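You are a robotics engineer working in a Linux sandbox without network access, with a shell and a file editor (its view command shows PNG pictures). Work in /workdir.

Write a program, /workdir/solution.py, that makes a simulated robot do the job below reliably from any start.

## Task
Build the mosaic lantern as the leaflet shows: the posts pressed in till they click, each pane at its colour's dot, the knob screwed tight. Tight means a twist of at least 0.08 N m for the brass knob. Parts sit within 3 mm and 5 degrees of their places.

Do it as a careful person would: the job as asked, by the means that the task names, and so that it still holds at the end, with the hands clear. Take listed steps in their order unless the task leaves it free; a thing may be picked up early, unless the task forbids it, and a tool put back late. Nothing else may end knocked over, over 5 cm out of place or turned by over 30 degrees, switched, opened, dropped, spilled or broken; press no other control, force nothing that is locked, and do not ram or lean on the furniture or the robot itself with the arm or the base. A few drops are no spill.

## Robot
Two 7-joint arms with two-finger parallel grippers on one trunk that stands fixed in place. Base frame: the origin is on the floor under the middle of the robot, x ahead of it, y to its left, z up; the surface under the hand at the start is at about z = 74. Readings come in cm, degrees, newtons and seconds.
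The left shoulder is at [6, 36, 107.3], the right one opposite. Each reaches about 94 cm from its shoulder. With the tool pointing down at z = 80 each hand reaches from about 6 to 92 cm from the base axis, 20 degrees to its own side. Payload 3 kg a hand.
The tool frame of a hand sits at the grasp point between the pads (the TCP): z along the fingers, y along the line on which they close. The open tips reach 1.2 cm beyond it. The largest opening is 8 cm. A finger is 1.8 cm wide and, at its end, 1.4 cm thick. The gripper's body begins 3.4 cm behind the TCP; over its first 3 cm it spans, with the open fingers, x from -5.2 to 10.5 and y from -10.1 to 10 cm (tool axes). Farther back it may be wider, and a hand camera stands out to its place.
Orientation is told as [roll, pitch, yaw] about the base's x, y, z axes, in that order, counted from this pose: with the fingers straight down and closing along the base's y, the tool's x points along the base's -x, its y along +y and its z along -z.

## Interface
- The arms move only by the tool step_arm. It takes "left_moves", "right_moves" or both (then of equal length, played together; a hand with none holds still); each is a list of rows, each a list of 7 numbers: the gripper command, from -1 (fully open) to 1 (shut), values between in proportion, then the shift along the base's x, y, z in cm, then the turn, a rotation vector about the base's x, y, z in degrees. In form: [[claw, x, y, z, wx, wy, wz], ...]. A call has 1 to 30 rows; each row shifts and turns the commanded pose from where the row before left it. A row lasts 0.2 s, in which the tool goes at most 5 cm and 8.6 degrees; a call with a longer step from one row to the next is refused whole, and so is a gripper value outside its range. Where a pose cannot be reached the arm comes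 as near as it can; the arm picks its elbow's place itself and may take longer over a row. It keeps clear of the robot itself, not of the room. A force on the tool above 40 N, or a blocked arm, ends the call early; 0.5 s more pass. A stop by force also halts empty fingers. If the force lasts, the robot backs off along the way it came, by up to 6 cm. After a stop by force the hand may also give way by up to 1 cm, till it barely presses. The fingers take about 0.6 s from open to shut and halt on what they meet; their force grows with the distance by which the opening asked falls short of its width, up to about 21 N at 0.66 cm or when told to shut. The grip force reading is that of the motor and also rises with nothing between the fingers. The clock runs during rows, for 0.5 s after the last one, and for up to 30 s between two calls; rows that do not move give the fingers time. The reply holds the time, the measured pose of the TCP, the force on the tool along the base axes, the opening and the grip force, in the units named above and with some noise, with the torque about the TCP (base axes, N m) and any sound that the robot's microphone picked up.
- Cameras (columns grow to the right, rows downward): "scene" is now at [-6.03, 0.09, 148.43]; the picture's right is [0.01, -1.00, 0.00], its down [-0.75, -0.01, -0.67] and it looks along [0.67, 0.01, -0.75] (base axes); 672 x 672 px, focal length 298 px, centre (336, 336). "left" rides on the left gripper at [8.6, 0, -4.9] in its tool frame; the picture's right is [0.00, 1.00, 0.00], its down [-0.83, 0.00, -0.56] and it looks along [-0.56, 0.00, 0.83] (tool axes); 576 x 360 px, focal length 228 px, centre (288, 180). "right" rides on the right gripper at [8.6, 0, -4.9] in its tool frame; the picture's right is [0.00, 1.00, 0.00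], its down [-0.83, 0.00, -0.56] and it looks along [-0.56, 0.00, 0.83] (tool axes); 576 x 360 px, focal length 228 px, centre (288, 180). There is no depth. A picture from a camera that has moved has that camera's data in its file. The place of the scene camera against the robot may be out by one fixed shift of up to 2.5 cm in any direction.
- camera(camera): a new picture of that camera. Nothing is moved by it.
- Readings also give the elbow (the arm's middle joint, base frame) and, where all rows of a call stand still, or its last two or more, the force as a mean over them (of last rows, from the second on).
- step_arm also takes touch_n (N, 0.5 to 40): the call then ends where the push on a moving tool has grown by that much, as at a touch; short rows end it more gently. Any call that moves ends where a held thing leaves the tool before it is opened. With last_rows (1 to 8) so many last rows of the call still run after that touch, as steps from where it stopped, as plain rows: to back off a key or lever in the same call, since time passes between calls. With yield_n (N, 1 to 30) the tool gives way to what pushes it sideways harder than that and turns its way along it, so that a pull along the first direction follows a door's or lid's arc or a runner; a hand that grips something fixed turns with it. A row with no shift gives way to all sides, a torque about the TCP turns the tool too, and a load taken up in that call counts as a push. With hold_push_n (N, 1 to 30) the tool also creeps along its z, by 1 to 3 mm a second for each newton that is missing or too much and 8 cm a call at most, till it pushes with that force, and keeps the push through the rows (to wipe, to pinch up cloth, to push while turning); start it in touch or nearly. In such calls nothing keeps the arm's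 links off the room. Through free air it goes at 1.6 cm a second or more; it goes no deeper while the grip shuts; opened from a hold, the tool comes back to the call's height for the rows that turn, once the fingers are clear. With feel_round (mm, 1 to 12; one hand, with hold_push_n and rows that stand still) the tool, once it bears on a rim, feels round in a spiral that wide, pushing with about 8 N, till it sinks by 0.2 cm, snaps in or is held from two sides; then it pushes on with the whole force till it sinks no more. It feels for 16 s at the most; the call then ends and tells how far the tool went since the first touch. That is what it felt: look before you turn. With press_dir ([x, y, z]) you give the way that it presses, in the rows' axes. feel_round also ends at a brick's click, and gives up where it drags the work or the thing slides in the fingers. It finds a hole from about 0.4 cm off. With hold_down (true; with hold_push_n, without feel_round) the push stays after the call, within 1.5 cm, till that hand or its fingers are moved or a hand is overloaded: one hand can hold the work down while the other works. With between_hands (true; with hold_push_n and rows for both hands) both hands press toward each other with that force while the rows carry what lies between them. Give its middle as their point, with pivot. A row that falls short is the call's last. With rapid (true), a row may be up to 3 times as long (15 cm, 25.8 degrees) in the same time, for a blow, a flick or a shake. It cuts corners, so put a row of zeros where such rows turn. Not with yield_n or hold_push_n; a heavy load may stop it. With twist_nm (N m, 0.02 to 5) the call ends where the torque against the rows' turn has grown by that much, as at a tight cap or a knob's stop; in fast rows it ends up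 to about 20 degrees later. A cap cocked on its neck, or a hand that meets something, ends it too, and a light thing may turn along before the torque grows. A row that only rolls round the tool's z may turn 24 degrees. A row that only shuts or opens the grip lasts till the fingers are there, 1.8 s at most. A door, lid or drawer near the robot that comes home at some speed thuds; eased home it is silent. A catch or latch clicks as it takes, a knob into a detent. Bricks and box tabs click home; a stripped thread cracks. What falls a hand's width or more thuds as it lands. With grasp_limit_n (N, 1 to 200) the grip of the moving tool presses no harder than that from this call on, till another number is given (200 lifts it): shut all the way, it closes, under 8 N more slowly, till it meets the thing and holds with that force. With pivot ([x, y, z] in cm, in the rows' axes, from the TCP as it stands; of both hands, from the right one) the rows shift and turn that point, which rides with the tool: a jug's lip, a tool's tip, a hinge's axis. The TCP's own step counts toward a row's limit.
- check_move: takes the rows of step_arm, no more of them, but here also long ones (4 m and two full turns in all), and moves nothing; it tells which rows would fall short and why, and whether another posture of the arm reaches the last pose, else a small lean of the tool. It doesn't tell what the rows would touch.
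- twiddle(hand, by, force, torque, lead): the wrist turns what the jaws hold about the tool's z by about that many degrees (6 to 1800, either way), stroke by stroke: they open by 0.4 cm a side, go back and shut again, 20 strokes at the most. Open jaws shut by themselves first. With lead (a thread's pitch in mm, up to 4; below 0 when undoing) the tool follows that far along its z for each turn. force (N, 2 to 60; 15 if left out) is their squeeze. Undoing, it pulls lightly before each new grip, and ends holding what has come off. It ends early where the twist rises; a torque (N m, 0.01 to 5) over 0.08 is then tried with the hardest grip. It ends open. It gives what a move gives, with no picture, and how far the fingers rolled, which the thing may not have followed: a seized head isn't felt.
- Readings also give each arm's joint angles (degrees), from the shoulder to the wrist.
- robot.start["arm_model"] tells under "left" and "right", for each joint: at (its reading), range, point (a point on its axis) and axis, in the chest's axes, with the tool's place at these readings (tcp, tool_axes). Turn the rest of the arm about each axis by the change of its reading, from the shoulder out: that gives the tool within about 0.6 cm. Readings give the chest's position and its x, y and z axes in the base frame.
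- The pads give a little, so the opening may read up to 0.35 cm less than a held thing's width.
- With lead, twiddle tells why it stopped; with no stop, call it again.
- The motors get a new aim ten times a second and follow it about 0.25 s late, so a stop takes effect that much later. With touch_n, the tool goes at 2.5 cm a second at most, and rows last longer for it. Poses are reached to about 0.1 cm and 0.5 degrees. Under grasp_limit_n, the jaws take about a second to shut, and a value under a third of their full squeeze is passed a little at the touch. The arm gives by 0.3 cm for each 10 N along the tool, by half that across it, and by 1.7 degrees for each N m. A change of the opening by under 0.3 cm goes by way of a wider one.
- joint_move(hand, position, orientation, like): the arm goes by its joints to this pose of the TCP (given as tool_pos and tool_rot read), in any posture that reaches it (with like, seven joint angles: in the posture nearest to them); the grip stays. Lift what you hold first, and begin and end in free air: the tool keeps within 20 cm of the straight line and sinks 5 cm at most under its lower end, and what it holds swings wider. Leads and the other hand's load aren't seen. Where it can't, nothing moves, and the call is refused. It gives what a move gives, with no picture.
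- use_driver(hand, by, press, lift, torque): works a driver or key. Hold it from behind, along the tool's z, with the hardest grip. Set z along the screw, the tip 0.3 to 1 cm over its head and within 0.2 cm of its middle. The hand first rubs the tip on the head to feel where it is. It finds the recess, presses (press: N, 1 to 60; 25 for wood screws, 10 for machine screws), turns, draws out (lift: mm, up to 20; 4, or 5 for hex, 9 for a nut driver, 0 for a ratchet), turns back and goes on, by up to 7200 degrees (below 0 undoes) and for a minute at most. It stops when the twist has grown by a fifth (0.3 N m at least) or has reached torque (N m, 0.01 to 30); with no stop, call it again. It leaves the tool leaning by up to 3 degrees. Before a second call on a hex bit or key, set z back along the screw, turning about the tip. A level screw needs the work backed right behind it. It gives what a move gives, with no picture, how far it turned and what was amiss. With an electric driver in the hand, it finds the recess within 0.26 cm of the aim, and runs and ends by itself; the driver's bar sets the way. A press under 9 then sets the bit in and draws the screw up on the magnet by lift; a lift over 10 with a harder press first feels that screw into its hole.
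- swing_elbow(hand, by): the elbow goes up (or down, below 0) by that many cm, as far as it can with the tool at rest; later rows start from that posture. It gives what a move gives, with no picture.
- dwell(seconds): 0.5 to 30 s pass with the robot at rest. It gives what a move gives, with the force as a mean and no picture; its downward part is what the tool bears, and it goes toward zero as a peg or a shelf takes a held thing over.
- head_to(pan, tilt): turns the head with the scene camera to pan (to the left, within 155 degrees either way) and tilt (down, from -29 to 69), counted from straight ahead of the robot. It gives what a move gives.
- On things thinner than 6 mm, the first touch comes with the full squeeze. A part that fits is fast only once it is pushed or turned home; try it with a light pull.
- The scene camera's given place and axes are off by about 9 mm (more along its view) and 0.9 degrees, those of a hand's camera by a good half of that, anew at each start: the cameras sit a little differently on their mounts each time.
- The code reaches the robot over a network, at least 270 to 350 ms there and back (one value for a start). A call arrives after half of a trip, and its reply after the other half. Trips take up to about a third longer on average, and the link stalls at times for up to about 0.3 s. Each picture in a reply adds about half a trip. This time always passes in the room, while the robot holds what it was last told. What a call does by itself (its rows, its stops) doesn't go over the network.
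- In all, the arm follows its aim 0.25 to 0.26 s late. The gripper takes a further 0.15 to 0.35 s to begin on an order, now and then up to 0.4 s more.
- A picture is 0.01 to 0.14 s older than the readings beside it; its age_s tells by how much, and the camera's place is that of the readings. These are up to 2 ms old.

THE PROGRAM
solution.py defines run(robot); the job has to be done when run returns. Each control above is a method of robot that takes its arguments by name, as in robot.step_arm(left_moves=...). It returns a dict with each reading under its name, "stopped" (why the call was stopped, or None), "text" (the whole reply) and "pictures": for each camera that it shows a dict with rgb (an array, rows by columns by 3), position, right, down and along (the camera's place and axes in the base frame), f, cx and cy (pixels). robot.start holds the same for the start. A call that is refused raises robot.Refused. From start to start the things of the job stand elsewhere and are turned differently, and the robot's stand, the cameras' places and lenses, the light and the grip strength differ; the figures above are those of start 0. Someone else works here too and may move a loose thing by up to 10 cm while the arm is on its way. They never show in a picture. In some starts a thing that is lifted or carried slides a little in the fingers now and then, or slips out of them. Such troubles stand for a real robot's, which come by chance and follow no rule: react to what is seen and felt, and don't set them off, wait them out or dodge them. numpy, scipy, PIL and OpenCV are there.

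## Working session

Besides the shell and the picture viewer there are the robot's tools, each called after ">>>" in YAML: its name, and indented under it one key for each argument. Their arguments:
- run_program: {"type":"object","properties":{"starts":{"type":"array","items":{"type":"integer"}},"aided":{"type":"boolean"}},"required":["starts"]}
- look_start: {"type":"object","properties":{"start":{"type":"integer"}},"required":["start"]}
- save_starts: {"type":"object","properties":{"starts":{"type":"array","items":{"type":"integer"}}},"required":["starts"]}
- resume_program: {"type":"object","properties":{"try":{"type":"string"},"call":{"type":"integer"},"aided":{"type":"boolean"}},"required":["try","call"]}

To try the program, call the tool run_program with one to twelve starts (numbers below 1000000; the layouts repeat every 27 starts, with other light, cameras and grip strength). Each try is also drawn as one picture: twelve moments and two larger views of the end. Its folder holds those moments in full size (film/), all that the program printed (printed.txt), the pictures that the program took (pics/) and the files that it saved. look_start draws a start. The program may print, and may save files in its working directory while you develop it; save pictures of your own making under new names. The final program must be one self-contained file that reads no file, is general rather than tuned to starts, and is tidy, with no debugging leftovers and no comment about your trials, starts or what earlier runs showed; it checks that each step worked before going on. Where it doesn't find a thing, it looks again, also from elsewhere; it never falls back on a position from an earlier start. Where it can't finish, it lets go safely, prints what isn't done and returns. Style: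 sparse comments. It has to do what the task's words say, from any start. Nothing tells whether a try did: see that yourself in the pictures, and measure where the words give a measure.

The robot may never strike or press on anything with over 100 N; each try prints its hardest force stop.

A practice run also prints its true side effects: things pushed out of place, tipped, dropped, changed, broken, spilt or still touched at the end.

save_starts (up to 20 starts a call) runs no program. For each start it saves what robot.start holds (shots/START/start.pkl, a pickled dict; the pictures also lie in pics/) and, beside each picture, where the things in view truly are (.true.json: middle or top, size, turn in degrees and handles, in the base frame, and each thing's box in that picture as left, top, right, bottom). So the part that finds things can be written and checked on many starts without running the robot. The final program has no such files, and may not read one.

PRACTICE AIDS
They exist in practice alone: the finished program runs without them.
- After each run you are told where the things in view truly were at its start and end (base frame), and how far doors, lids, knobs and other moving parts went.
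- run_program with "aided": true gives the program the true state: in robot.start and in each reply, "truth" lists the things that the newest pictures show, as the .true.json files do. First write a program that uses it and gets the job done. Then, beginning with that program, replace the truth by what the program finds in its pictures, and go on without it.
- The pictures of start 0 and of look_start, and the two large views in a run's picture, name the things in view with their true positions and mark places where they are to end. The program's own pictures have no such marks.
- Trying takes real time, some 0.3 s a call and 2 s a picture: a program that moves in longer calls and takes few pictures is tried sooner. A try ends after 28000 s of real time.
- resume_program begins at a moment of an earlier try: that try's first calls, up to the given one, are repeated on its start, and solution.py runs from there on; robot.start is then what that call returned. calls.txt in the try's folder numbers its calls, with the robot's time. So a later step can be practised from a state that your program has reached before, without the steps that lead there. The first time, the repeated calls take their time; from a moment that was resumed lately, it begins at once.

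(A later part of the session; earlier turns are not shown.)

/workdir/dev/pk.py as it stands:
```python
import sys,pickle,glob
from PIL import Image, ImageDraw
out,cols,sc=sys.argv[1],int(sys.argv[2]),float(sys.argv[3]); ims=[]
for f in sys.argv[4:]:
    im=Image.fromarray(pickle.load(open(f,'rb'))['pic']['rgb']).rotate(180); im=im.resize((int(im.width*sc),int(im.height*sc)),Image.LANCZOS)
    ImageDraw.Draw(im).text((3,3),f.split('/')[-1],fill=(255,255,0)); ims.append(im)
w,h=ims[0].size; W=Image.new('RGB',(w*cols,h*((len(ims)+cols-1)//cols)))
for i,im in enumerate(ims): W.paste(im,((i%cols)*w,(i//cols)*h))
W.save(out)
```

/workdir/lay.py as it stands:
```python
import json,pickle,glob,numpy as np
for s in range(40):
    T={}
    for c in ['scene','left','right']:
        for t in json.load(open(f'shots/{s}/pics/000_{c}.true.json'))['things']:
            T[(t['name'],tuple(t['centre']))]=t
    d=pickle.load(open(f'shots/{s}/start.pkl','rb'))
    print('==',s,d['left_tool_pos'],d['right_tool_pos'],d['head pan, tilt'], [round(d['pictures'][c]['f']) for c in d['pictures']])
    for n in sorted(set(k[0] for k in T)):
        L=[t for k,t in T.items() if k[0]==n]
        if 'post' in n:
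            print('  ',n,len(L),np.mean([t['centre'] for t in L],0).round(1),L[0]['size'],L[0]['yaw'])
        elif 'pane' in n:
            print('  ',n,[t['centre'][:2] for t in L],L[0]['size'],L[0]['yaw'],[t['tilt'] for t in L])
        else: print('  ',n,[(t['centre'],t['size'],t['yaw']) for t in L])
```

View /workdir/pics/a.png

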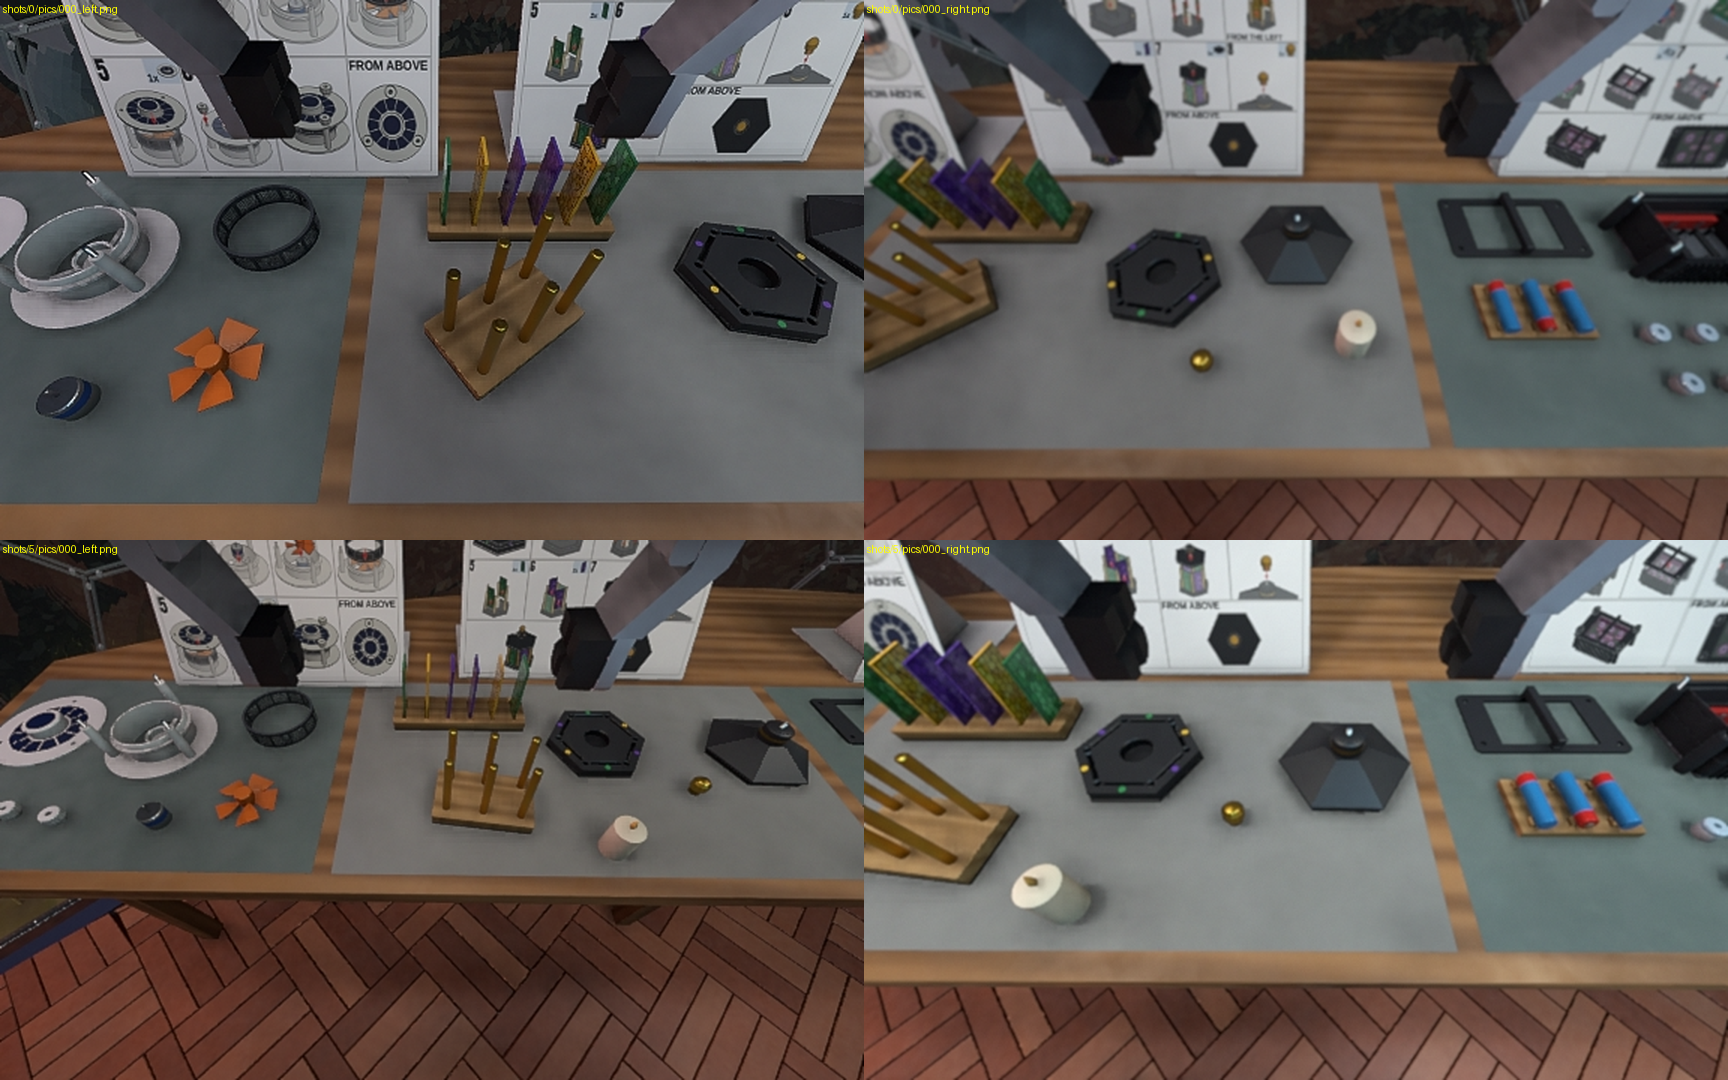

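View /workdir/start0/pics/000_scene.png

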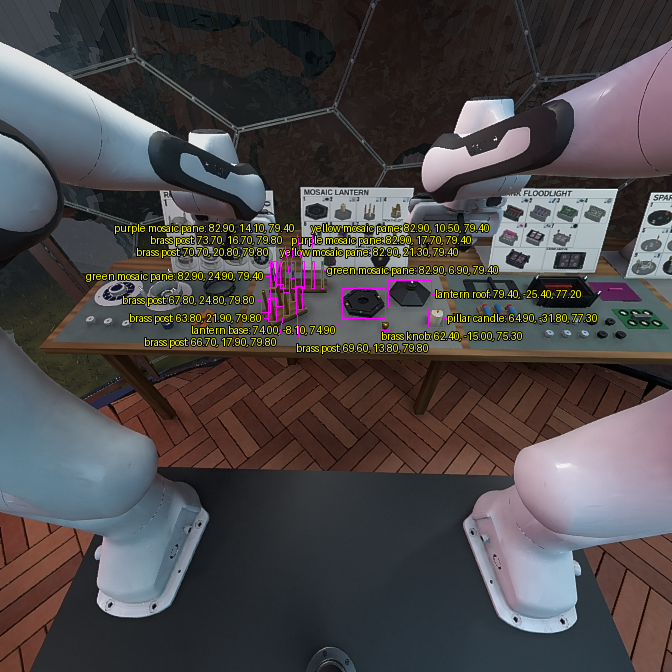

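```bash
cd /workdir; python lay.py | tail -n +145 | head -100; for r in 004 005 006 007 008; do echo $r; ls runs/${r}_start0/*.pkl | xargs -n1 basename | tr '\n' ' '; echo; done
```

```text
== 16 [56.68, 39.95, 100.66] [59.62, -19.98, 99.53] [0.4, 42.6] [321, 228, 228]
   brass knob [([66.8, -10.6, 75.3], [2.5, 2.5, 2.7], 64.0)]
   brass post 6 [64.2 16.8 79.8] [1.1, 1.1, 10.3] -125.0
   green mosaic pane [[77.3, 33.0], [83.6, 16.2]] [4.4, 0.4, 10.0] 20.0 [2, 2]
   lantern base [([76.4, 1.6, 74.9], [15.6, 13.5, 1.8], -90.0)]
   lantern roof [([79.9, -22.0, 77.2], [15.8, 13.7, 6.5], -121.0)]
   pillar candle [([59.2, -6.1, 77.3], [3.8, 3.8, 6.6], 86.0)]
   purple mosaic pane [[79.8, 26.3], [81.1, 22.9]] [4.4, 0.4, 10.0] 20.0 [2, 2]
   yellow mosaic pane [[78.6, 29.7], [82.4, 19.5]] [4.4, 0.4, 10.0] 20.0 [2, 2]
== 17 [49.01, 32.64, 103.36] [55.94, -10.79, 100.88] [4.5, 36.8] [314, 228, 228]
   brass knob [([62.3, -12.3, 75.3], [2.5, 2.5, 2.7], -79.0)]
   brass post 6 [67.3 20.  79.8] [1.1, 1.1, 10.3] -94.0
   green mosaic pane [[82.9, 32.0], [82.9, 14.0]] [4.4, 0.4, 10.0] 0.0 [2, 2]
   lantern base [([76.6, 0.7, 74.9], [15.6, 13.5, 1.8], -90.0)]
   lantern roof [([84.9, -23.6, 77.2], [15.8, 13.7, 6.5], -48.0)]
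   pillar candle [([69.4, -17.9, 77.3], [3.8, 3.8, 6.6], -14.0)]
   purple mosaic pane [[82.9, 24.8], [82.9, 21.2]] [4.4, 0.4, 10.0] 0.0 [2, 2]
   yellow mosaic pane [[82.9, 28.4], [82.9, 17.6]] [4.4, 0.4, 10.0] 0.0 [2, 2]
== 18 [41.86, 37.13, 106.88] [59.34, -11.26, 104.81] [5.4, 56.3] [254, 228, 228]
   brass knob [([59.2, -2.7, 75.3], [2.5, 2.5, 2.7], -115.0)]
   brass post 6 [67.4 29.9 79.8] [1.1, 1.1, 10.3] -112.0
   green mosaic pane [[82.9, 39.0], [82.9, 21.0]] [4.4, 0.4, 10.0] 0.0 [2, 2]
   lantern base [([76.4, 8.7, 74.9], [15.6, 13.5, 1.8], -90.0)]
   lantern roof [([72.4, -19.5, 77.2], [15.8, 13.7, 6.5], -37.0)]
   pillar candle [([64.8, -0.8, 77.3], [3.8, 3.8, 6.6], 45.0)]
   purple mosaic pane [[82.9, 31.8], [82.9, 28.2]] [4.4, 0.4, 10.0] 0.0 [2, 2]
   yellow mosaic pane [[82.9, 35.4], [82.9, 24.6]] [4.4, 0.4, 10.0] 0.0 [2, 2]
== 19 [55.3, 24.27, 107.63] [53.45, -19.72, 105.02] [-2.6, 36.6] [322, 228, 228]
   brass knob [([64.7, -28.9, 75.3], [2.5, 2.5, 2.7], 115.0)]
   brass post 6 [64.7 24.4 79.8] [1.1, 1.1, 10.3] -84.0
   green mosaic pane [[82.5, 31.5], [84.0, 13.6]] [4.4, 0.4, 10.0] 5.0 [2, 2]
   lantern base [([77.0, -2.0, 74.9], [15.6, 13.5, 1.8], -93.0)]
   lantern roof [([79.4, -18.4, 77.2], [15.8, 13.7, 6.5], -90.0)]
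   pillar candle [([60.0, -12.3, 77.3], [3.8, 3.8, 6.6], -138.0)]
   purple mosaic pane [[83.1, 24.4], [83.4, 20.8]] [4.4, 0.4, 10.0] 5.0 [2, 2]
   yellow mosaic pane [[82.8, 28.0], [83.7, 17.2]] [4.4, 0.4, 10.0] 5.0 [2, 2]
== 20 [47.07, 39.97, 105.73] [47.87, -8.03, 98.94] [-2.3, 39.8] [280, 228, 228]
   brass knob [([57.3, -12.8, 75.3], [2.5, 2.5, 2.7], -13.0)]
   brass post 6 [62.3 25.6 79.8] [1.1, 1.1, 10.3] -125.0
   green mosaic pane [[82.9, 39.0], [82.9, 21.0]] [4.4, 0.4, 10.0] 0.0 [2, 2]
   lantern base [([76.4, 8.7, 74.9], [15.6, 13.5, 1.8], -90.0)]
   lantern roof [([70.7, -14.0, 77.2], [15.8, 13.7, 6.5], 46.0)]
   pillar candle [([56.3, 5.6, 77.3], [3.8, 3.8, 6.6], -152.0)]
   purple mosaic pane [[82.9, 31.8], [82.9, 28.2]] [4.4, 0.4, 10.0] 0.0 [2, 2]
   yellow mosaic pane [[82.9, 35.4], [82.9, 24.6]] [4.4, 0.4, 10.0] 0.0 [2, 2]
== 21 [51.6, 31.3, 105.13] [50.92, -14.5, 104.18] [4.2, 49.1] [321, 228, 228]
   brass knob [([62.9, -25.4, 75.3], [2.5, 2.5, 2.7], -107.0)]
   brass post 6 [72.4 26.4 79.8] [1.1, 1.1, 10.3] -111.0
   green mosaic pane [[85.7, 37.1], [86.4, 19.1]] [4.4, 0.4, 10.0] 2.0 [2, 2]
   lantern base [([78.4, 2.7, 74.9], [15.6, 13.5, 1.8], -86.0)]
   lantern roof [([83.0, -14.8, 77.2], [15.8, 13.7, 6.5], -90.0)]
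   pillar candle [([61.0, 5.9, 77.3], [3.8, 3.8, 6.6], 81.0)]
   purple mosaic pane [[86.0, 29.9], [86.1, 26.3]] [4.4, 0.4, 10.0] 2.0 [2, 2]
   yellow mosaic pane [[85.8, 33.5], [86.2, 22.7]] [4.4, 0.4, 10.0] 2.0 [2, 2]
== 22 [53.75, 25.97, 102.51] [62.07, -26.65, 105.02] [-0.4, 44.3] [309, 228, 228]
   brass knob [([60.3, -26.4, 75.3], [2.5, 2.5, 2.7], -160.0)]
   brass post 6 [65.2 15.2 79.8] [1.1, 1.1, 10.3] -101.0
   green mosaic pane [[82.9, 24.9], [82.9, 6.9]] [4.4, 0.4, 10.0] 0.0 [2, 2]
   lantern base [([76.7, -8.3, 74.9], [15.6, 13.5, 1.8], -73.0)]
   lantern roof [([79.4, -25.4, 77.2], [15.8, 13.7, 6.5], -90.0)]
   pillar candle [([60.7, -18.7, 77.3], [3.8, 3.8, 6.6], -55.0)]
   purple mosaic pane [[82.9, 17.7], [82.9, 14.1]] [4.4, 0.4, 10.0] 0.0 [2, 2]
   yellow mosaic pane [[82.9, 21.3], [82.9, 10.5]] [4.4, 0.4, 10.0] 0.0 [2, 2]
== 23 [33.66, 67.61, 99.9] [65.74, -21.62, 106.94] [-4.9, 42.8] [345, 228, 228]
   brass knob [([60.7, -34.7, 75.3], [2.5, 2.5, 2.7], 47.0)]
   brass post 6 [64.9 23.8 79.8] [1.1, 1.1, 10.3] -77.0
   green mosaic pane [[82.9, 32.0], [82.9, 14.0]] [4.4, 0.4, 10.0] 0.0 [2, 2]
   lantern base [([75.6, 1.6, 74.9], [15.6, 13.5, 1.8], -99.0)]
   lantern roof [([70.4, -21.6, 77.2], [15.8, 13.7, 6.5], -72.0)]
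   pillar candle [([57.8, 4.1, 77.3], [3.8, 3.8, 6.6], -131.0)]
   purple mosaic pane [[82.9, 24.8], [82.9, 21.2]] [4.4, 0.4, 10.0] 0.0 [2, 2]
   yellow mosaic pane [[82.9, 28.4], [82.9, 17.6]] [4.4, 0.4, 10.0] 0.0 [2, 2]
== 24 [48.83, 39.13, 98.23] [63.37, -10.93, 101.5] [0.0, 45.8] [267, 228, 228]
   brass knob [([58.2, -11.7, 75.3], [2.5, 2.5, 2.7], 118.0)]
   brass post 6 [67.6 25.7 79.8] [1.1, 1.1, 10.3] -78.0
   green mosaic pane [[82.9, 39.0], [82.9, 21.0]] [4.4, 0.4, 10.0] 0.0 [2, 2]
   lantern base [([66.0, -0.3, 74.9], [15.6, 13.5, 1.8], 64.0)]
   lantern roof [([74.3, -17.0, 77.2], [15.8, 13.7, 6.5], -132.0)]
   pillar candle [([61.1, 16.9, 77.3], [3.8, 3.8, 6.6], -131.0)]
   purple mosaic pane [[82.9, 31.8], [82.9, 28.2]] [4.4, 0.4, 10.0] 0.0 [2, 2]
   yellow mosaic pane [[82.9, 35.4], [82.9, 24.6]] [4.4, 0.4, 10.0] 0.0 [2, 2]
== 25 [52.32, 31.64, 103.95] [61.74, -11.31, 104.31] [5.4, 38.2] [340, 228, 228]
   brass knob [([59.6, -13.6, 75.3], [2.5, 2.5, 2.7], 142.0)]
   brass post 6 [63.1 25.1 79.8] [1.1, 1.1, 10.3] -58.0
   green mosaic pane [[82.9, 39.0], [82.9, 21.0]] [4.4, 0.4, 10.0] 0.0 [2, 2]
   lantern base [([75.4, 6.8, 74.9], [15.6, 13.5, 1.8], -91.0)]
   lantern roof [([81.3, -13.0, 77.2], [15.8, 13.7, 6.5], -112.0)]
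   pillar candle [([60.4, -4.2, 77.3], [3.8, 3.8, 6.6], 93.0)]
   purple mosaic pane [[82.9, 31.8], [82.9, 28.2]] [4.4, 0.4, 10.0] 0.0 [2, 2]
   yellow mosaic pane [[82.9, 35.4], [82.9, 24.6]] [4.4, 0.4, 10.0] 0.0 [2, 2]
== 26 [61.52, 23.34, 104.51] [57.33, -27.78, 100.59] [-5.6, 54.8] [293, 228, 228]
   brass knob [([59.5, -26.9, 75.3], [2.5, 2.5, 2.7], 142.0)]
   brass post 6 [65.1 11.5 79.8] [1.1, 1.1, 10.3] -68.0
   green mosaic pane [[82.9, 24.9], [82.9, 6.9]] [4.4, 0.4, 10.0] 0.0 [2, 2]
   lantern base [([76.4, -5.5, 74.9], [15.6, 13.5, 1.8], -93.0)]
   lantern roof [([77.4, -28.7, 77.2], [15.8, 13.7, 6.5], -103.0)]
   pillar candle [([59.2, -9.9, 77.3], [3.8, 3.8, 6.6], -79.0)]
   purple mosaic pane [[82.9, 17.7], [82.9, 14.1]] [4.4, 0.4, 10.0] 0.0 [2, 2]
   yellow mosaic pane [[82.9, 21.3], [82.9, 10.5]] [4.4, 0.4, 10.0] 0.0 [2, 2]
== 27 [63.2, 26.25, 99.24] [55.89, -18.68, 101.12] [-6.8, 51.9] [261, 228, 228]
004
p01_leaf.pkl p02_leaf.pkl p03_leaf.pkl p04_leaf.pkl p05_leaf.pkl p06_base.pkl p07_base.pkl p08_base.pkl p09_roof.pkl p10_roof.pkl p11_roof.pkl p12_knob.pkl p13_knob.pkl p14_posts.pkl p15_posts.pkl p16_panes.pkl p17_panes.pkl 
005
p01_cal.pkl p02_cal.pkl p03_cal.pkl p04_cal.pkl p05_cal.pkl p06_cal.pkl p07_after.pkl p08_hand.pkl p09_hand.pkl p10_hand.pkl p11_hand.pkl p12_shut.pkl p13_roof.pkl p14_roof.pkl p15_roof.pkl p16_roof.pkl p17_roof.pkl 
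006
p01_base.pkl p02_candle.pkl p03_candle.pkl p04_candleheld.pkl p05_candleover.pkl p06_base.pkl p07_cal.pkl p08_cal.pkl p09_cal.pkl p10_cal.pkl p11_cal.pkl p12_cal.pkl p13_post.pkl p14_post.pkl p15_postheld.pkl p16_postheld.pkl p17_postside.pkl p18_postside.pkl p19_postover.pkl p20_postover.pkl p21_postin.pkl p22_postin.pkl p23_postin.pkl p24_postin.pkl 
007
p01_postheld.pkl p02_postover.pkl p03_postover.pkl p04_postheld.pkl p05_postover.pkl p06_postheld.pkl p07_postover.pkl p08_postheld.pkl p09_postover.pkl p10_postheld.pkl p11_postover.pkl p12_pane.pkl p13_panegrip.pkl p14_paneheld.pkl p15_paneover.pkl p16_paneover.pkl p17_paneover.pkl p18_panein.pkl p19_pane.pkl p20_panegrip.pkl p21_paneheld.pkl p22_paneover.pkl p23_paneover.pkl p24_paneover.pkl p25_panein.pkl p26_pane.pkl p27_panegrip.pkl p28_paneheld.pkl p29_paneover.pkl p30_paneover.pkl p31_paneover.pkl p32_panein.pkl p33_pane.pkl p34_panegrip.pkl p35_paneheld.pkl p36_paneover.pkl p37_paneover.pkl p38_paneover.pkl p39_panein.pkl p40_pane.pkl p41_panegrip.pkl p42_paneheld.pkl p43_paneover.pkl p44_paneover.pkl p45_paneover.pkl p46_panein.pkl p47_pane.pkl p48_panegrip.pkl p49_paneheld.pkl p50_paneover.pkl p51_paneover.pkl p52_paneover.pkl p53_panein.pkl p54_built.pkl 
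008
p01_lant.pkl p02_roof.pkl p03_roof.pkl p04_roofheld.pkl p05_roofover.pkl p06_roofover.pkl p07_roofon.pkl p08_roofon.pkl p09_knob.pkl p10_knob.pkl p11_knobheld.pkl p12_knobheld.pkl p13_knobover.pkl p14_knobover.pkl p15_knobover.pkl p16_knobtouch.pkl 
```

```bash
cd /workdir; R=runs/006_start0; python dev/pk.py pics/a.png 3 1.1 $R/p01* $R/p02* $R/p04* $R/p05* $R/p13* $R/p14* $R/p15* $R/p17* $R/p18* $R/p19* $R/p20* $R/p22*;  R=runs/007_start0; python dev/pk.py pics/b.png 3 1.1 $R/p10* $R/p11* $R/p12* $R/p13* $R/p14* $R/p15* $R/p16* $R/p17* $R/p18* $R/p43* $R/p44* $R/p45*
```

```text
(no output)
```

View /workdir/pics/a.png

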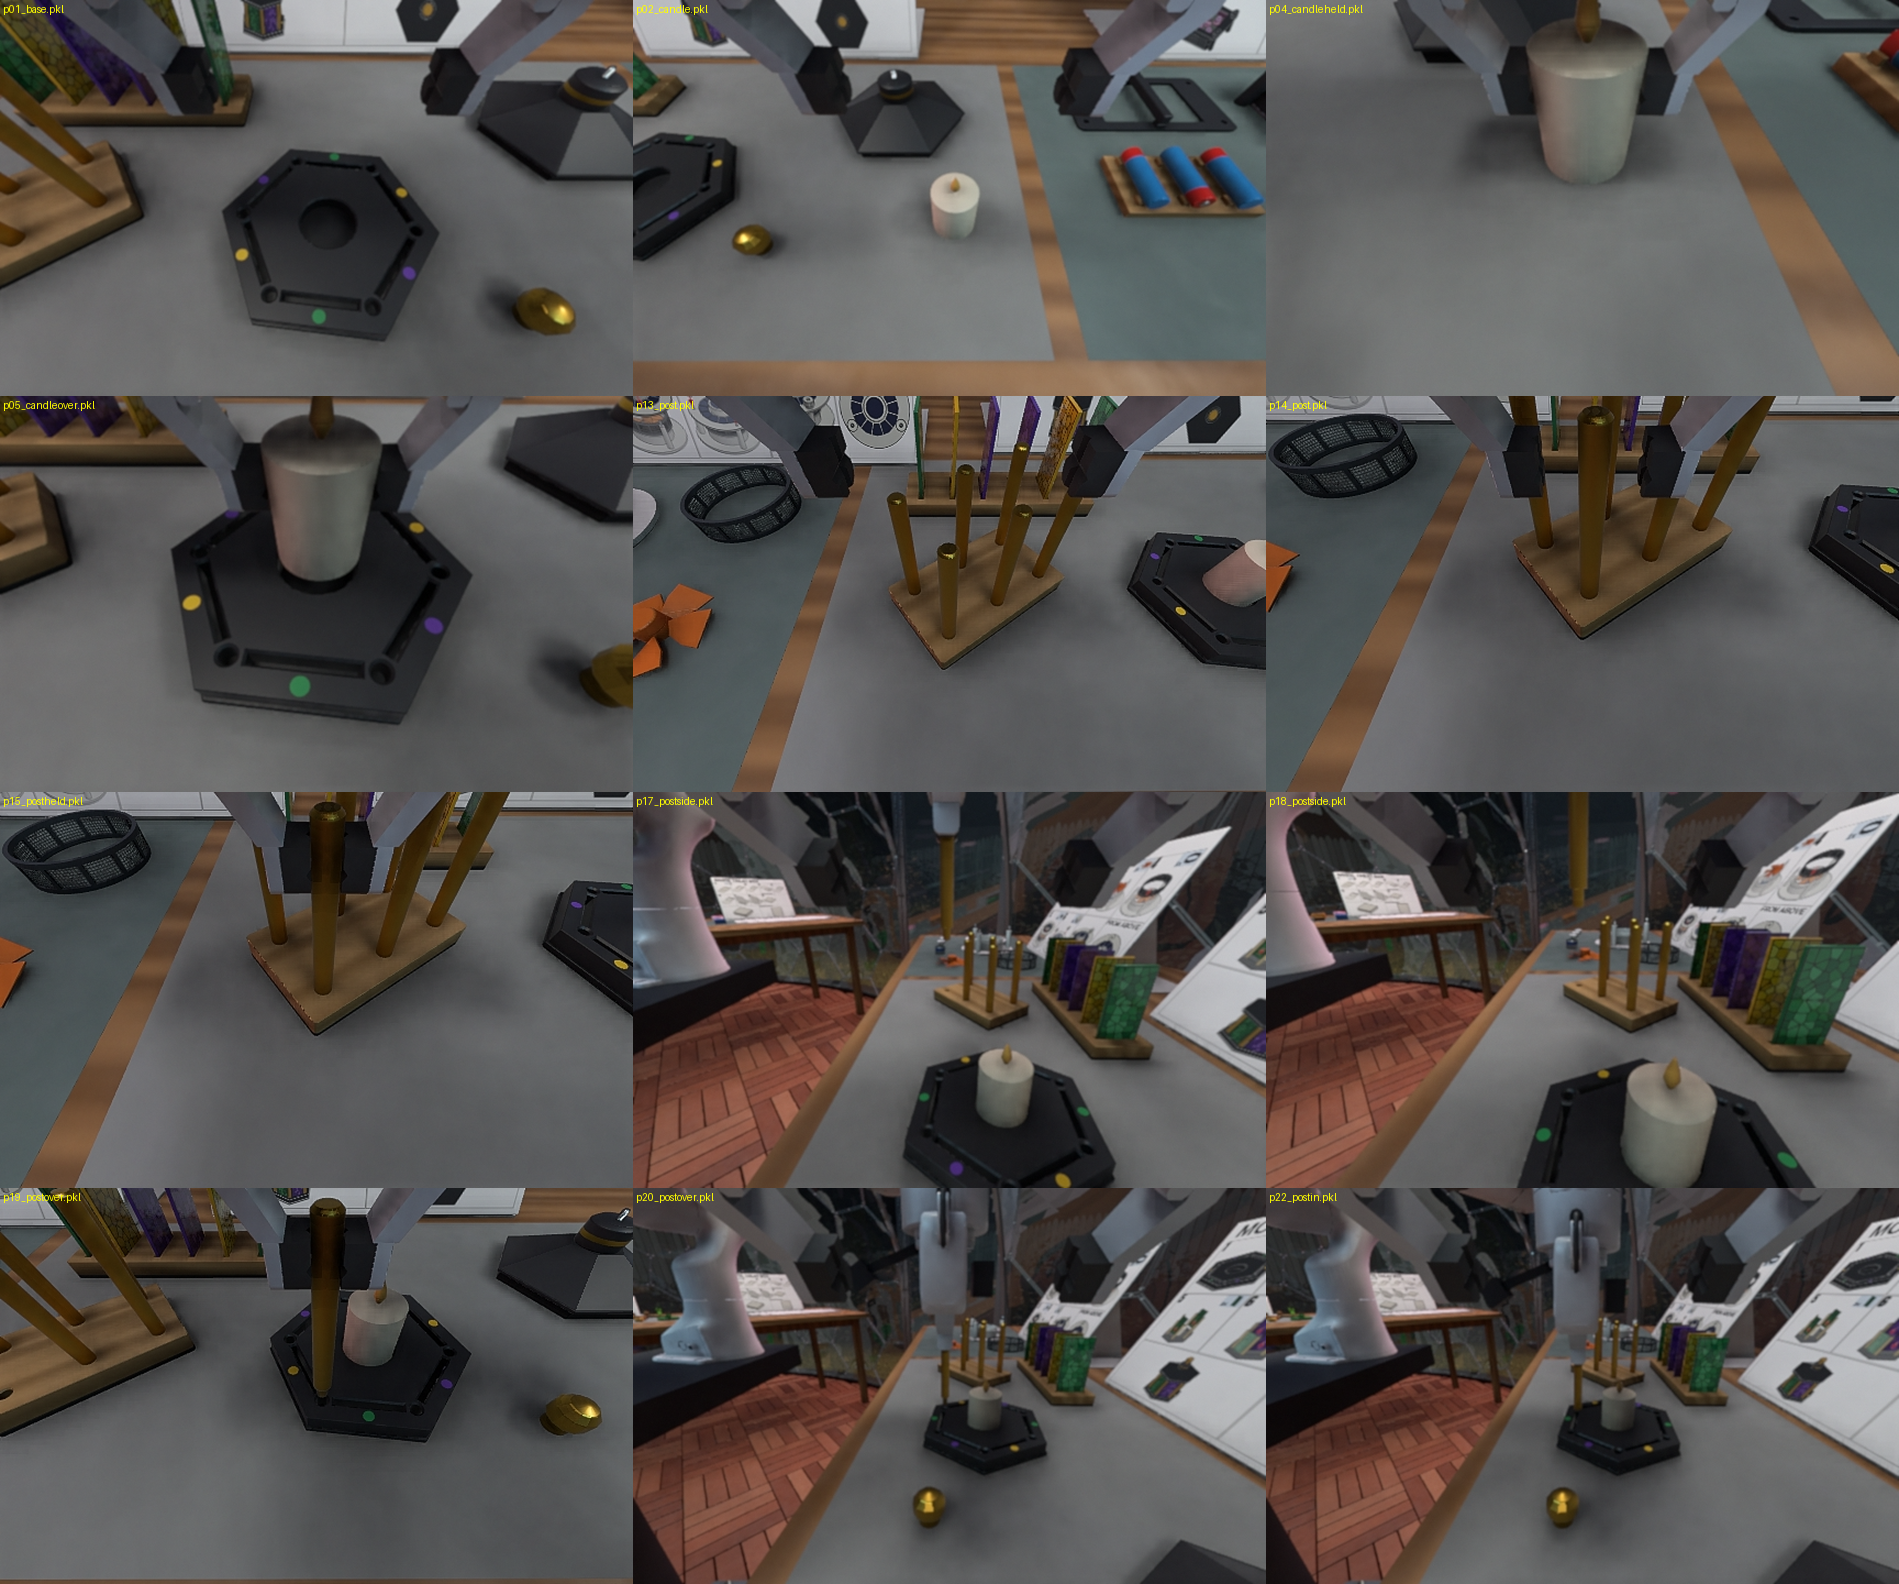

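View /workdir/pics/b.png

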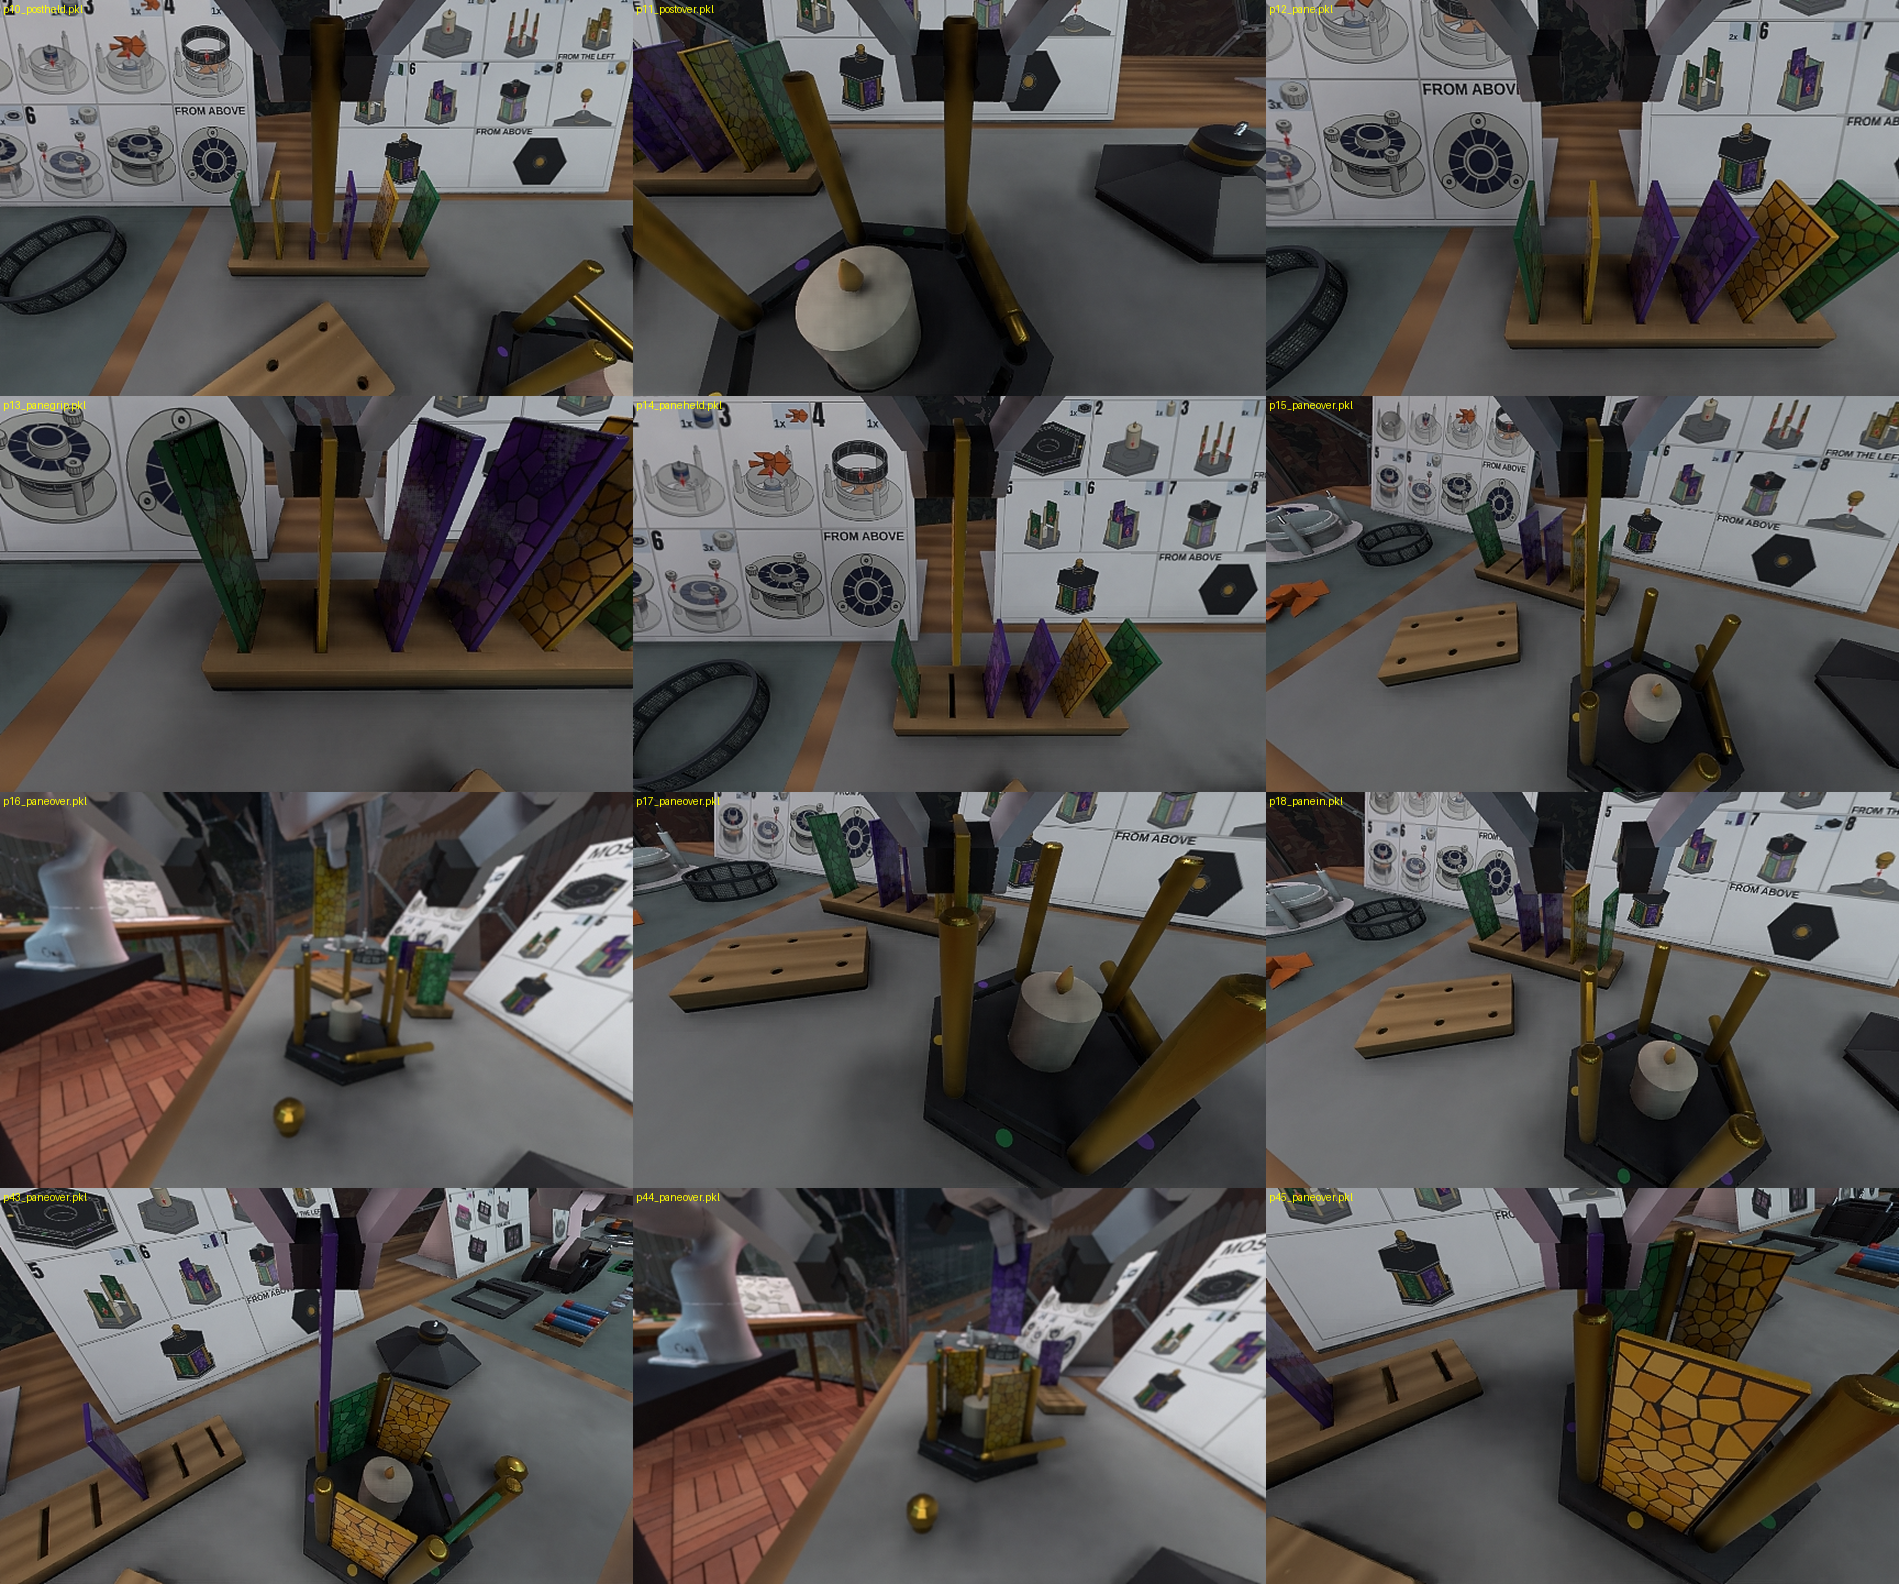

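```bash
cd /workdir; R=runs/008_start0; Q=runs/005_start0; python dev/pk.py pics/a.png 3 1.1 $R/p01* $R/p02* $R/p04* $R/p05* $R/p06* $R/p07* $R/p09* $R/p11* $R/p13* $R/p14* $Q/p08* $Q/p15*; cat runs/007_start0/printed.txt | cut -c1-220 | head -80
```

```text
l post t 164.9 p [62.58, -5.08, 83.93] e [0.08 0.16 0.94] [ 0.4 -0.2  0.4] F [0.9, 0.9, -0.5] w 1.01 21.2 j4 103.6 heard: snap stopped in row 9 (left hand): the force on the tool changed by as much as was asked; the comm
l post t 189.3 p [68.7, 3.26, 83.94] e [-0.13 -0.02  0.75] [-0.2 -0.2  0.1] F [-2.2, 1.2, -0.2] w 1.03 20.5 j4 88.3 heard: snap stopped in row 9 (left hand): the force on the tool changed by as much as was asked; the com
l post t 214.1 p [73.65, -0.27, 83.86] e [ 0.23 -0.12  0.59] [0.  0.3 0.1] F [-0.5, -0.4, 1.1] w 1.05 21.6 j4 64.6 heard: snap stopped in row 9 (left hand): the force on the tool changed by as much as was asked; the comm
l post t 238.3 p [67.12, -8.87, 84.97] e [-0.1  -0.02  1.76] [-0.  -0.1 -0.5] F [-0.6, -0.4, 1.2] w 1.01 21.3 j4 79.8 stopped in row 7 (left hand): the force on the tool changed by as much as was asked (hand on the other
l post t 265.2 p [72.97, -6.3, 83.85] e [-0.05 -0.09  0.57] [0.2 0.3 0.2] F [1.1, 0.9, 0.3] w 1.04 20.8 j4 72.4 heard: snap stops so far: 1, the hardest at 40 N stopped in row 9 (left hand): the force on the tool changed
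l grip t 278.7 p [82.8, 21.27, 83.61] e [-0.22  0.12 -0.16] [ 0.3  0.1 -0. ] F [0.0, 2.6, -0.2] w 0.36 21.0 j4 78.8 stops so far: 1, the hardest at 40 N
l pane t 295.4 p [65.83, 2.25, 85.82] e [-0.14  0.09 -0.16] [-0.2 -0.1 -0.3] F [-0.4, 0.2, 1.0] w 0.36 21.3 j4 102.2 stops so far: 1, the hardest at 40 N
l  t 296.6 p [65.87, 2.24, 85.71] e [-0.14  0.15 -0.09] [-0.  -0.2 -0.1] F [0.5, -0.3, -0.9] w 0.36 20.8 j4 102.0 stops so far: 1, the hardest at 40 N
l fine t 297.6 p [65.96, 2.03, 85.74] e [-0.18  0.09 -0.15] [-0.   0.1 -0.3] F [-0.7, -0.2, -0.8] w 0.36 20.5 j4 101.2 stops so far: 1, the hardest at 40 N
l fine t 298.7 p [66.05, 2.09, 85.81] e [-0.14  0.09 -0.14] [-0.1 -0.2  0.1] F [-0.1, 0.8, 0.5] w 0.36 20.9 j4 101.3 stops so far: 1, the hardest at 40 N
l pane t 301.2 p [66.06, 2.01, 84.84] e [-0.13  0.01  1.69] [-0.1 -0.   0.1] F [0.6, 0.2, -0.2] w 0.36 21.3 j4 101.0 stops so far: 1, the hardest at 40 N stopped in row 5 (left hand): the force on the tool changed by as 
l grip t 314.4 p [82.92, 10.48, 83.58] e [0.18 0.06 0.2 ] [ 0.1  0.2 -0.1] F [-0.9, 0.5, 0.2] w 0.36 20.9 j4 65.7 stops so far: 1, the hardest at 40 N
l pane t 330.9 p [70.18, -7.37, 85.82] e [-0.02  0.1   0.08] [ 0.  -0.1  0.1] F [0.2, 0.1, 0.0] w 0.36 21.3 j4 72.9 stops so far: 1, the hardest at 40 N
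l  t 332.0 p [70.07, -7.37, 85.93] e [-0.1   0.07  0.13] [-0.1 -0.  -0.3] F [-0.3, -0.1, -1.9] w 0.36 21.4 j4 73.9 stops so far: 1, the hardest at 40 N
l fine t 333.1 p [70.3, -7.46, 85.75] e [0.04 0.06 0.08] [-0.2  0.  -0.1] F [0.7, -0.1, -0.6] w 0.36 21.2 j4 72.8 stops so far: 1, the hardest at 40 N
l fine t 334.2 p [70.18, -7.32, 85.77] e [0.05 0.18 0.05] [-0.3 -0.   0.1] F [0.8, -0.1, -1.0] w 0.36 21.2 j4 73.5 stops so far: 1, the hardest at 40 N
l pane t 336.9 p [70.16, -7.51, 84.83] e [ 0.03 -0.01  1.91] [-0.3  0.1  0.1] F [-0.6, -0.5, 0.2] w 0.36 21.0 j4 72.9 stops so far: 1, the hardest at 40 N stopped in row 6 (left hand): the force on the tool changed by as
l grip t 350.9 p [82.76, 24.89, 83.64] e [-0.02  0.09 -0.03] [ 0.1 -0.1 -0.4] F [-0.5, 0.2, -0.3] w 0.38 21.0 j4 75.4 stops so far: 1, the hardest at 40 N
l pane t 369.0 p [73.35, -3.17, 85.94] e [ 0.03  0.02 -0.05] [-0.4 -0.2 -0.1] F [-0.4, -0.7, -0.2] w 0.38 21.0 j4 66.1 stops so far: 1, the hardest at 40 N
l  t 370.2 p [73.24, -3.27, 85.78] e [-0.01 -0.01 -0.02] [-0.1 -0.1 -0.4] F [-0.3, -0.4, -0.1] w 0.38 20.7 j4 66.1 stops so far: 1, the hardest at 40 N
l fine t 371.2 p [73.25, -3.26, 85.85] e [-0.02 -0.01  0.03] [-0.2 -0.2 -0.2] F [-0.6, 0.6, 0.0] w 0.38 20.8 j4 66.3 stops so far: 1, the hardest at 40 N
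l fine t 372.4 p [73.36, -3.26, 85.76] e [ 0.09 -0.01 -0.01] [-0.3 -0.3 -0.1] F [0.4, 0.4, -0.5] w 0.38 20.7 j4 65.8 stops so far: 1, the hardest at 40 N
l pane t 375.1 p [73.29, -3.13, 84.83] e [0.02 0.12 1.86] [-0.3 -0.2 -0.1] F [0.0, 0.0, -0.7] w 0.38 21.4 j4 66.1 stops so far: 1, the hardest at 40 N stopped in row 6 (left hand): the force on the tool changed by as muc
l grip t 389.5 p [82.93, 6.89, 83.7] e [ 0.02 -0.13 -0.25] [ 0.1  0.  -0.3] F [-0.2, -0.5, 0.1] w 0.37 20.9 j4 59.7 stops so far: 1, the hardest at 40 N
l pane t 407.7 p [62.77, -2.11, 85.94] e [-0.12 -0.09 -0.08] [ 0.2  0.2 -0.2] F [1.0, -1.2, -0.6] w 0.37 21.0 j4 101.1 stops so far: 1, the hardest at 40 N
l  t 408.8 p [62.81, -2.24, 85.81] e [-0.11 -0.14  0.01] [ 0.2 -0.  -0.4] F [0.1, 0.2, 0.1] w 0.37 21.0 j4 100.8 stops so far: 1, the hardest at 40 N
l fine t 409.9 p [62.92, -2.11, 85.78] e [-0.11 -0.16 -0.01] [-0.1  0.  -0.3] F [0.1, 0.2, -0.4] w 0.37 21.3 j4 101.0 stops so far: 1, the hardest at 40 N
l fine t 411.0 p [62.93, -2.06, 85.74] e [-0.1  -0.12 -0.07] [ 0.1  0.1 -0.2] F [-0.5, 0.4, 0.6] w 0.37 21.3 j4 100.9 stops so far: 1, the hardest at 40 N
l pane t 414.1 p [62.97, -2.03, 83.92] e [-0.06 -0.09  0.91] [ 0.1  0.1 -0.2] F [-0.2, 0.2, -0.2] w 0.37 21.0 j4 100.5 stops so far: 1, the hardest at 40 N stopped in row 8 (left hand): the force on the tool changed by a
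l grip t 428.5 p [82.94, 17.66, 83.5] e [0.05 0.11 0.02] [ 0.   0.1 -0. ] F [-0.6, 0.6, -0.5] w 0.37 21.4 j4 71.7 stops so far: 1, the hardest at 40 N
l pane t 444.8 p [71.17, 1.4, 86.09] e [-0.03  0.15  0.05] [ 0.  -0.1 -0.2] F [0.8, -0.3, -0.3] w 0.37 20.8 j4 91.2 stops so far: 1, the hardest at 40 N
l  t 445.9 p [71.17, 1.52, 85.8] e [-0.    0.01  0.  ] [-0.2  0.2  0.1] F [-0.3, 0.4, 0.3] w 0.37 20.8 j4 91.1 stops so far: 1, the hardest at 40 N
l fine t 447.0 p [71.2, 1.57, 85.81] e [0.02 0.08 0.01] [ 0.1 -0.2  0.2] F [-0.3, 0.3, -0.1] w 0.37 21.1 j4 91.3 stops so far: 1, the hardest at 40 N
l fine t 448.1 p [71.12, 1.47, 85.76] e [-0.03  0.04 -0.03] [-0.1 -0.1 -0.2] F [-0.2, -0.1, 0.4] w 0.37 21.4 j4 91.1 stops so far: 1, the hardest at 40 N
l pane t 451.6 p [71.19, 1.44, 83.69] e [0.04 0.01 0.7 ] [-0.1 -0.1 -0.2] F [0.8, 0.9, -0.1] w 0.37 21.4 j4 90.5 stops so far: 1, the hardest at 40 N stopped in row 10 (left hand): the force on the tool changed by as muc
l grip t 464.8 p [82.86, 14.11, 83.64] e [-0.02 -0.12  0.13] [-0.   0.1  0.2] F [-0.2, 0.9, 0.5] w 0.36 21.0 j4 68.3 stops so far: 1, the hardest at 40 N
l pane t 481.6 p [64.81, -7.01, 86.05] e [-0.28 -0.01 -0.02] [ 0.2  0.1 -0. ] F [-0.2, -0.3, -0.9] w 0.36 21.6 j4 93.6 stops so far: 1, the hardest at 40 N
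l  t 482.7 p [64.83, -6.85, 85.82] e [-0.17  0.01  0.02] [-0.2  0.1 -0. ] F [0.4, -0.4, -0.2] w 0.36 20.6 j4 94.1 stops so far: 1, the hardest at 40 N
l fine t 483.8 p [65.04, -6.79, 85.75] e [-0.13  0.08 -0.03] [-0.3  0.2 -0. ] F [-0.2, 0.2, -0.3] w 0.36 20.6 j4 93.7 stops so far: 1, the hardest at 40 N
l fine t 484.9 p [64.95, -6.89, 85.79] e [-0.18  0.05 -0.04] [ 0.1  0.3 -0.2] F [-0.3, 0.6, -0.6] w 0.36 20.6 j4 93.5 stops so far: 1, the hardest at 40 N
l pane t 487.5 p [65.0, -6.91, 84.82] e [-0.13  0.03  1.79] [ 0.1  0.3 -0.1] F [0.3, 0.1, -0.1] w 0.36 21.2 j4 93.1 stops so far: 1, the hardest at 40 N stopped in row 5 (left hand): the force on the tool changed by as m
l  t 492.2 p [64.88, -6.88, 100.37] e [-0.12  0.03  0.37] [0. 0. 0.] F [0.0, 0.1, -1.2] w 1.95 0.1 j4 90.7 stops so far: 1, the hardest at 40 N
l  t 494.9 p [59.98, 25.16, 97.79] e [-0.02  0.16 -0.21] [-0.2 -0.1  0.2] F [-0.3, -0.4, 0.1] w 1.95 0.1 j4 132.6 stops so far: 1, the hardest at 40 N
```

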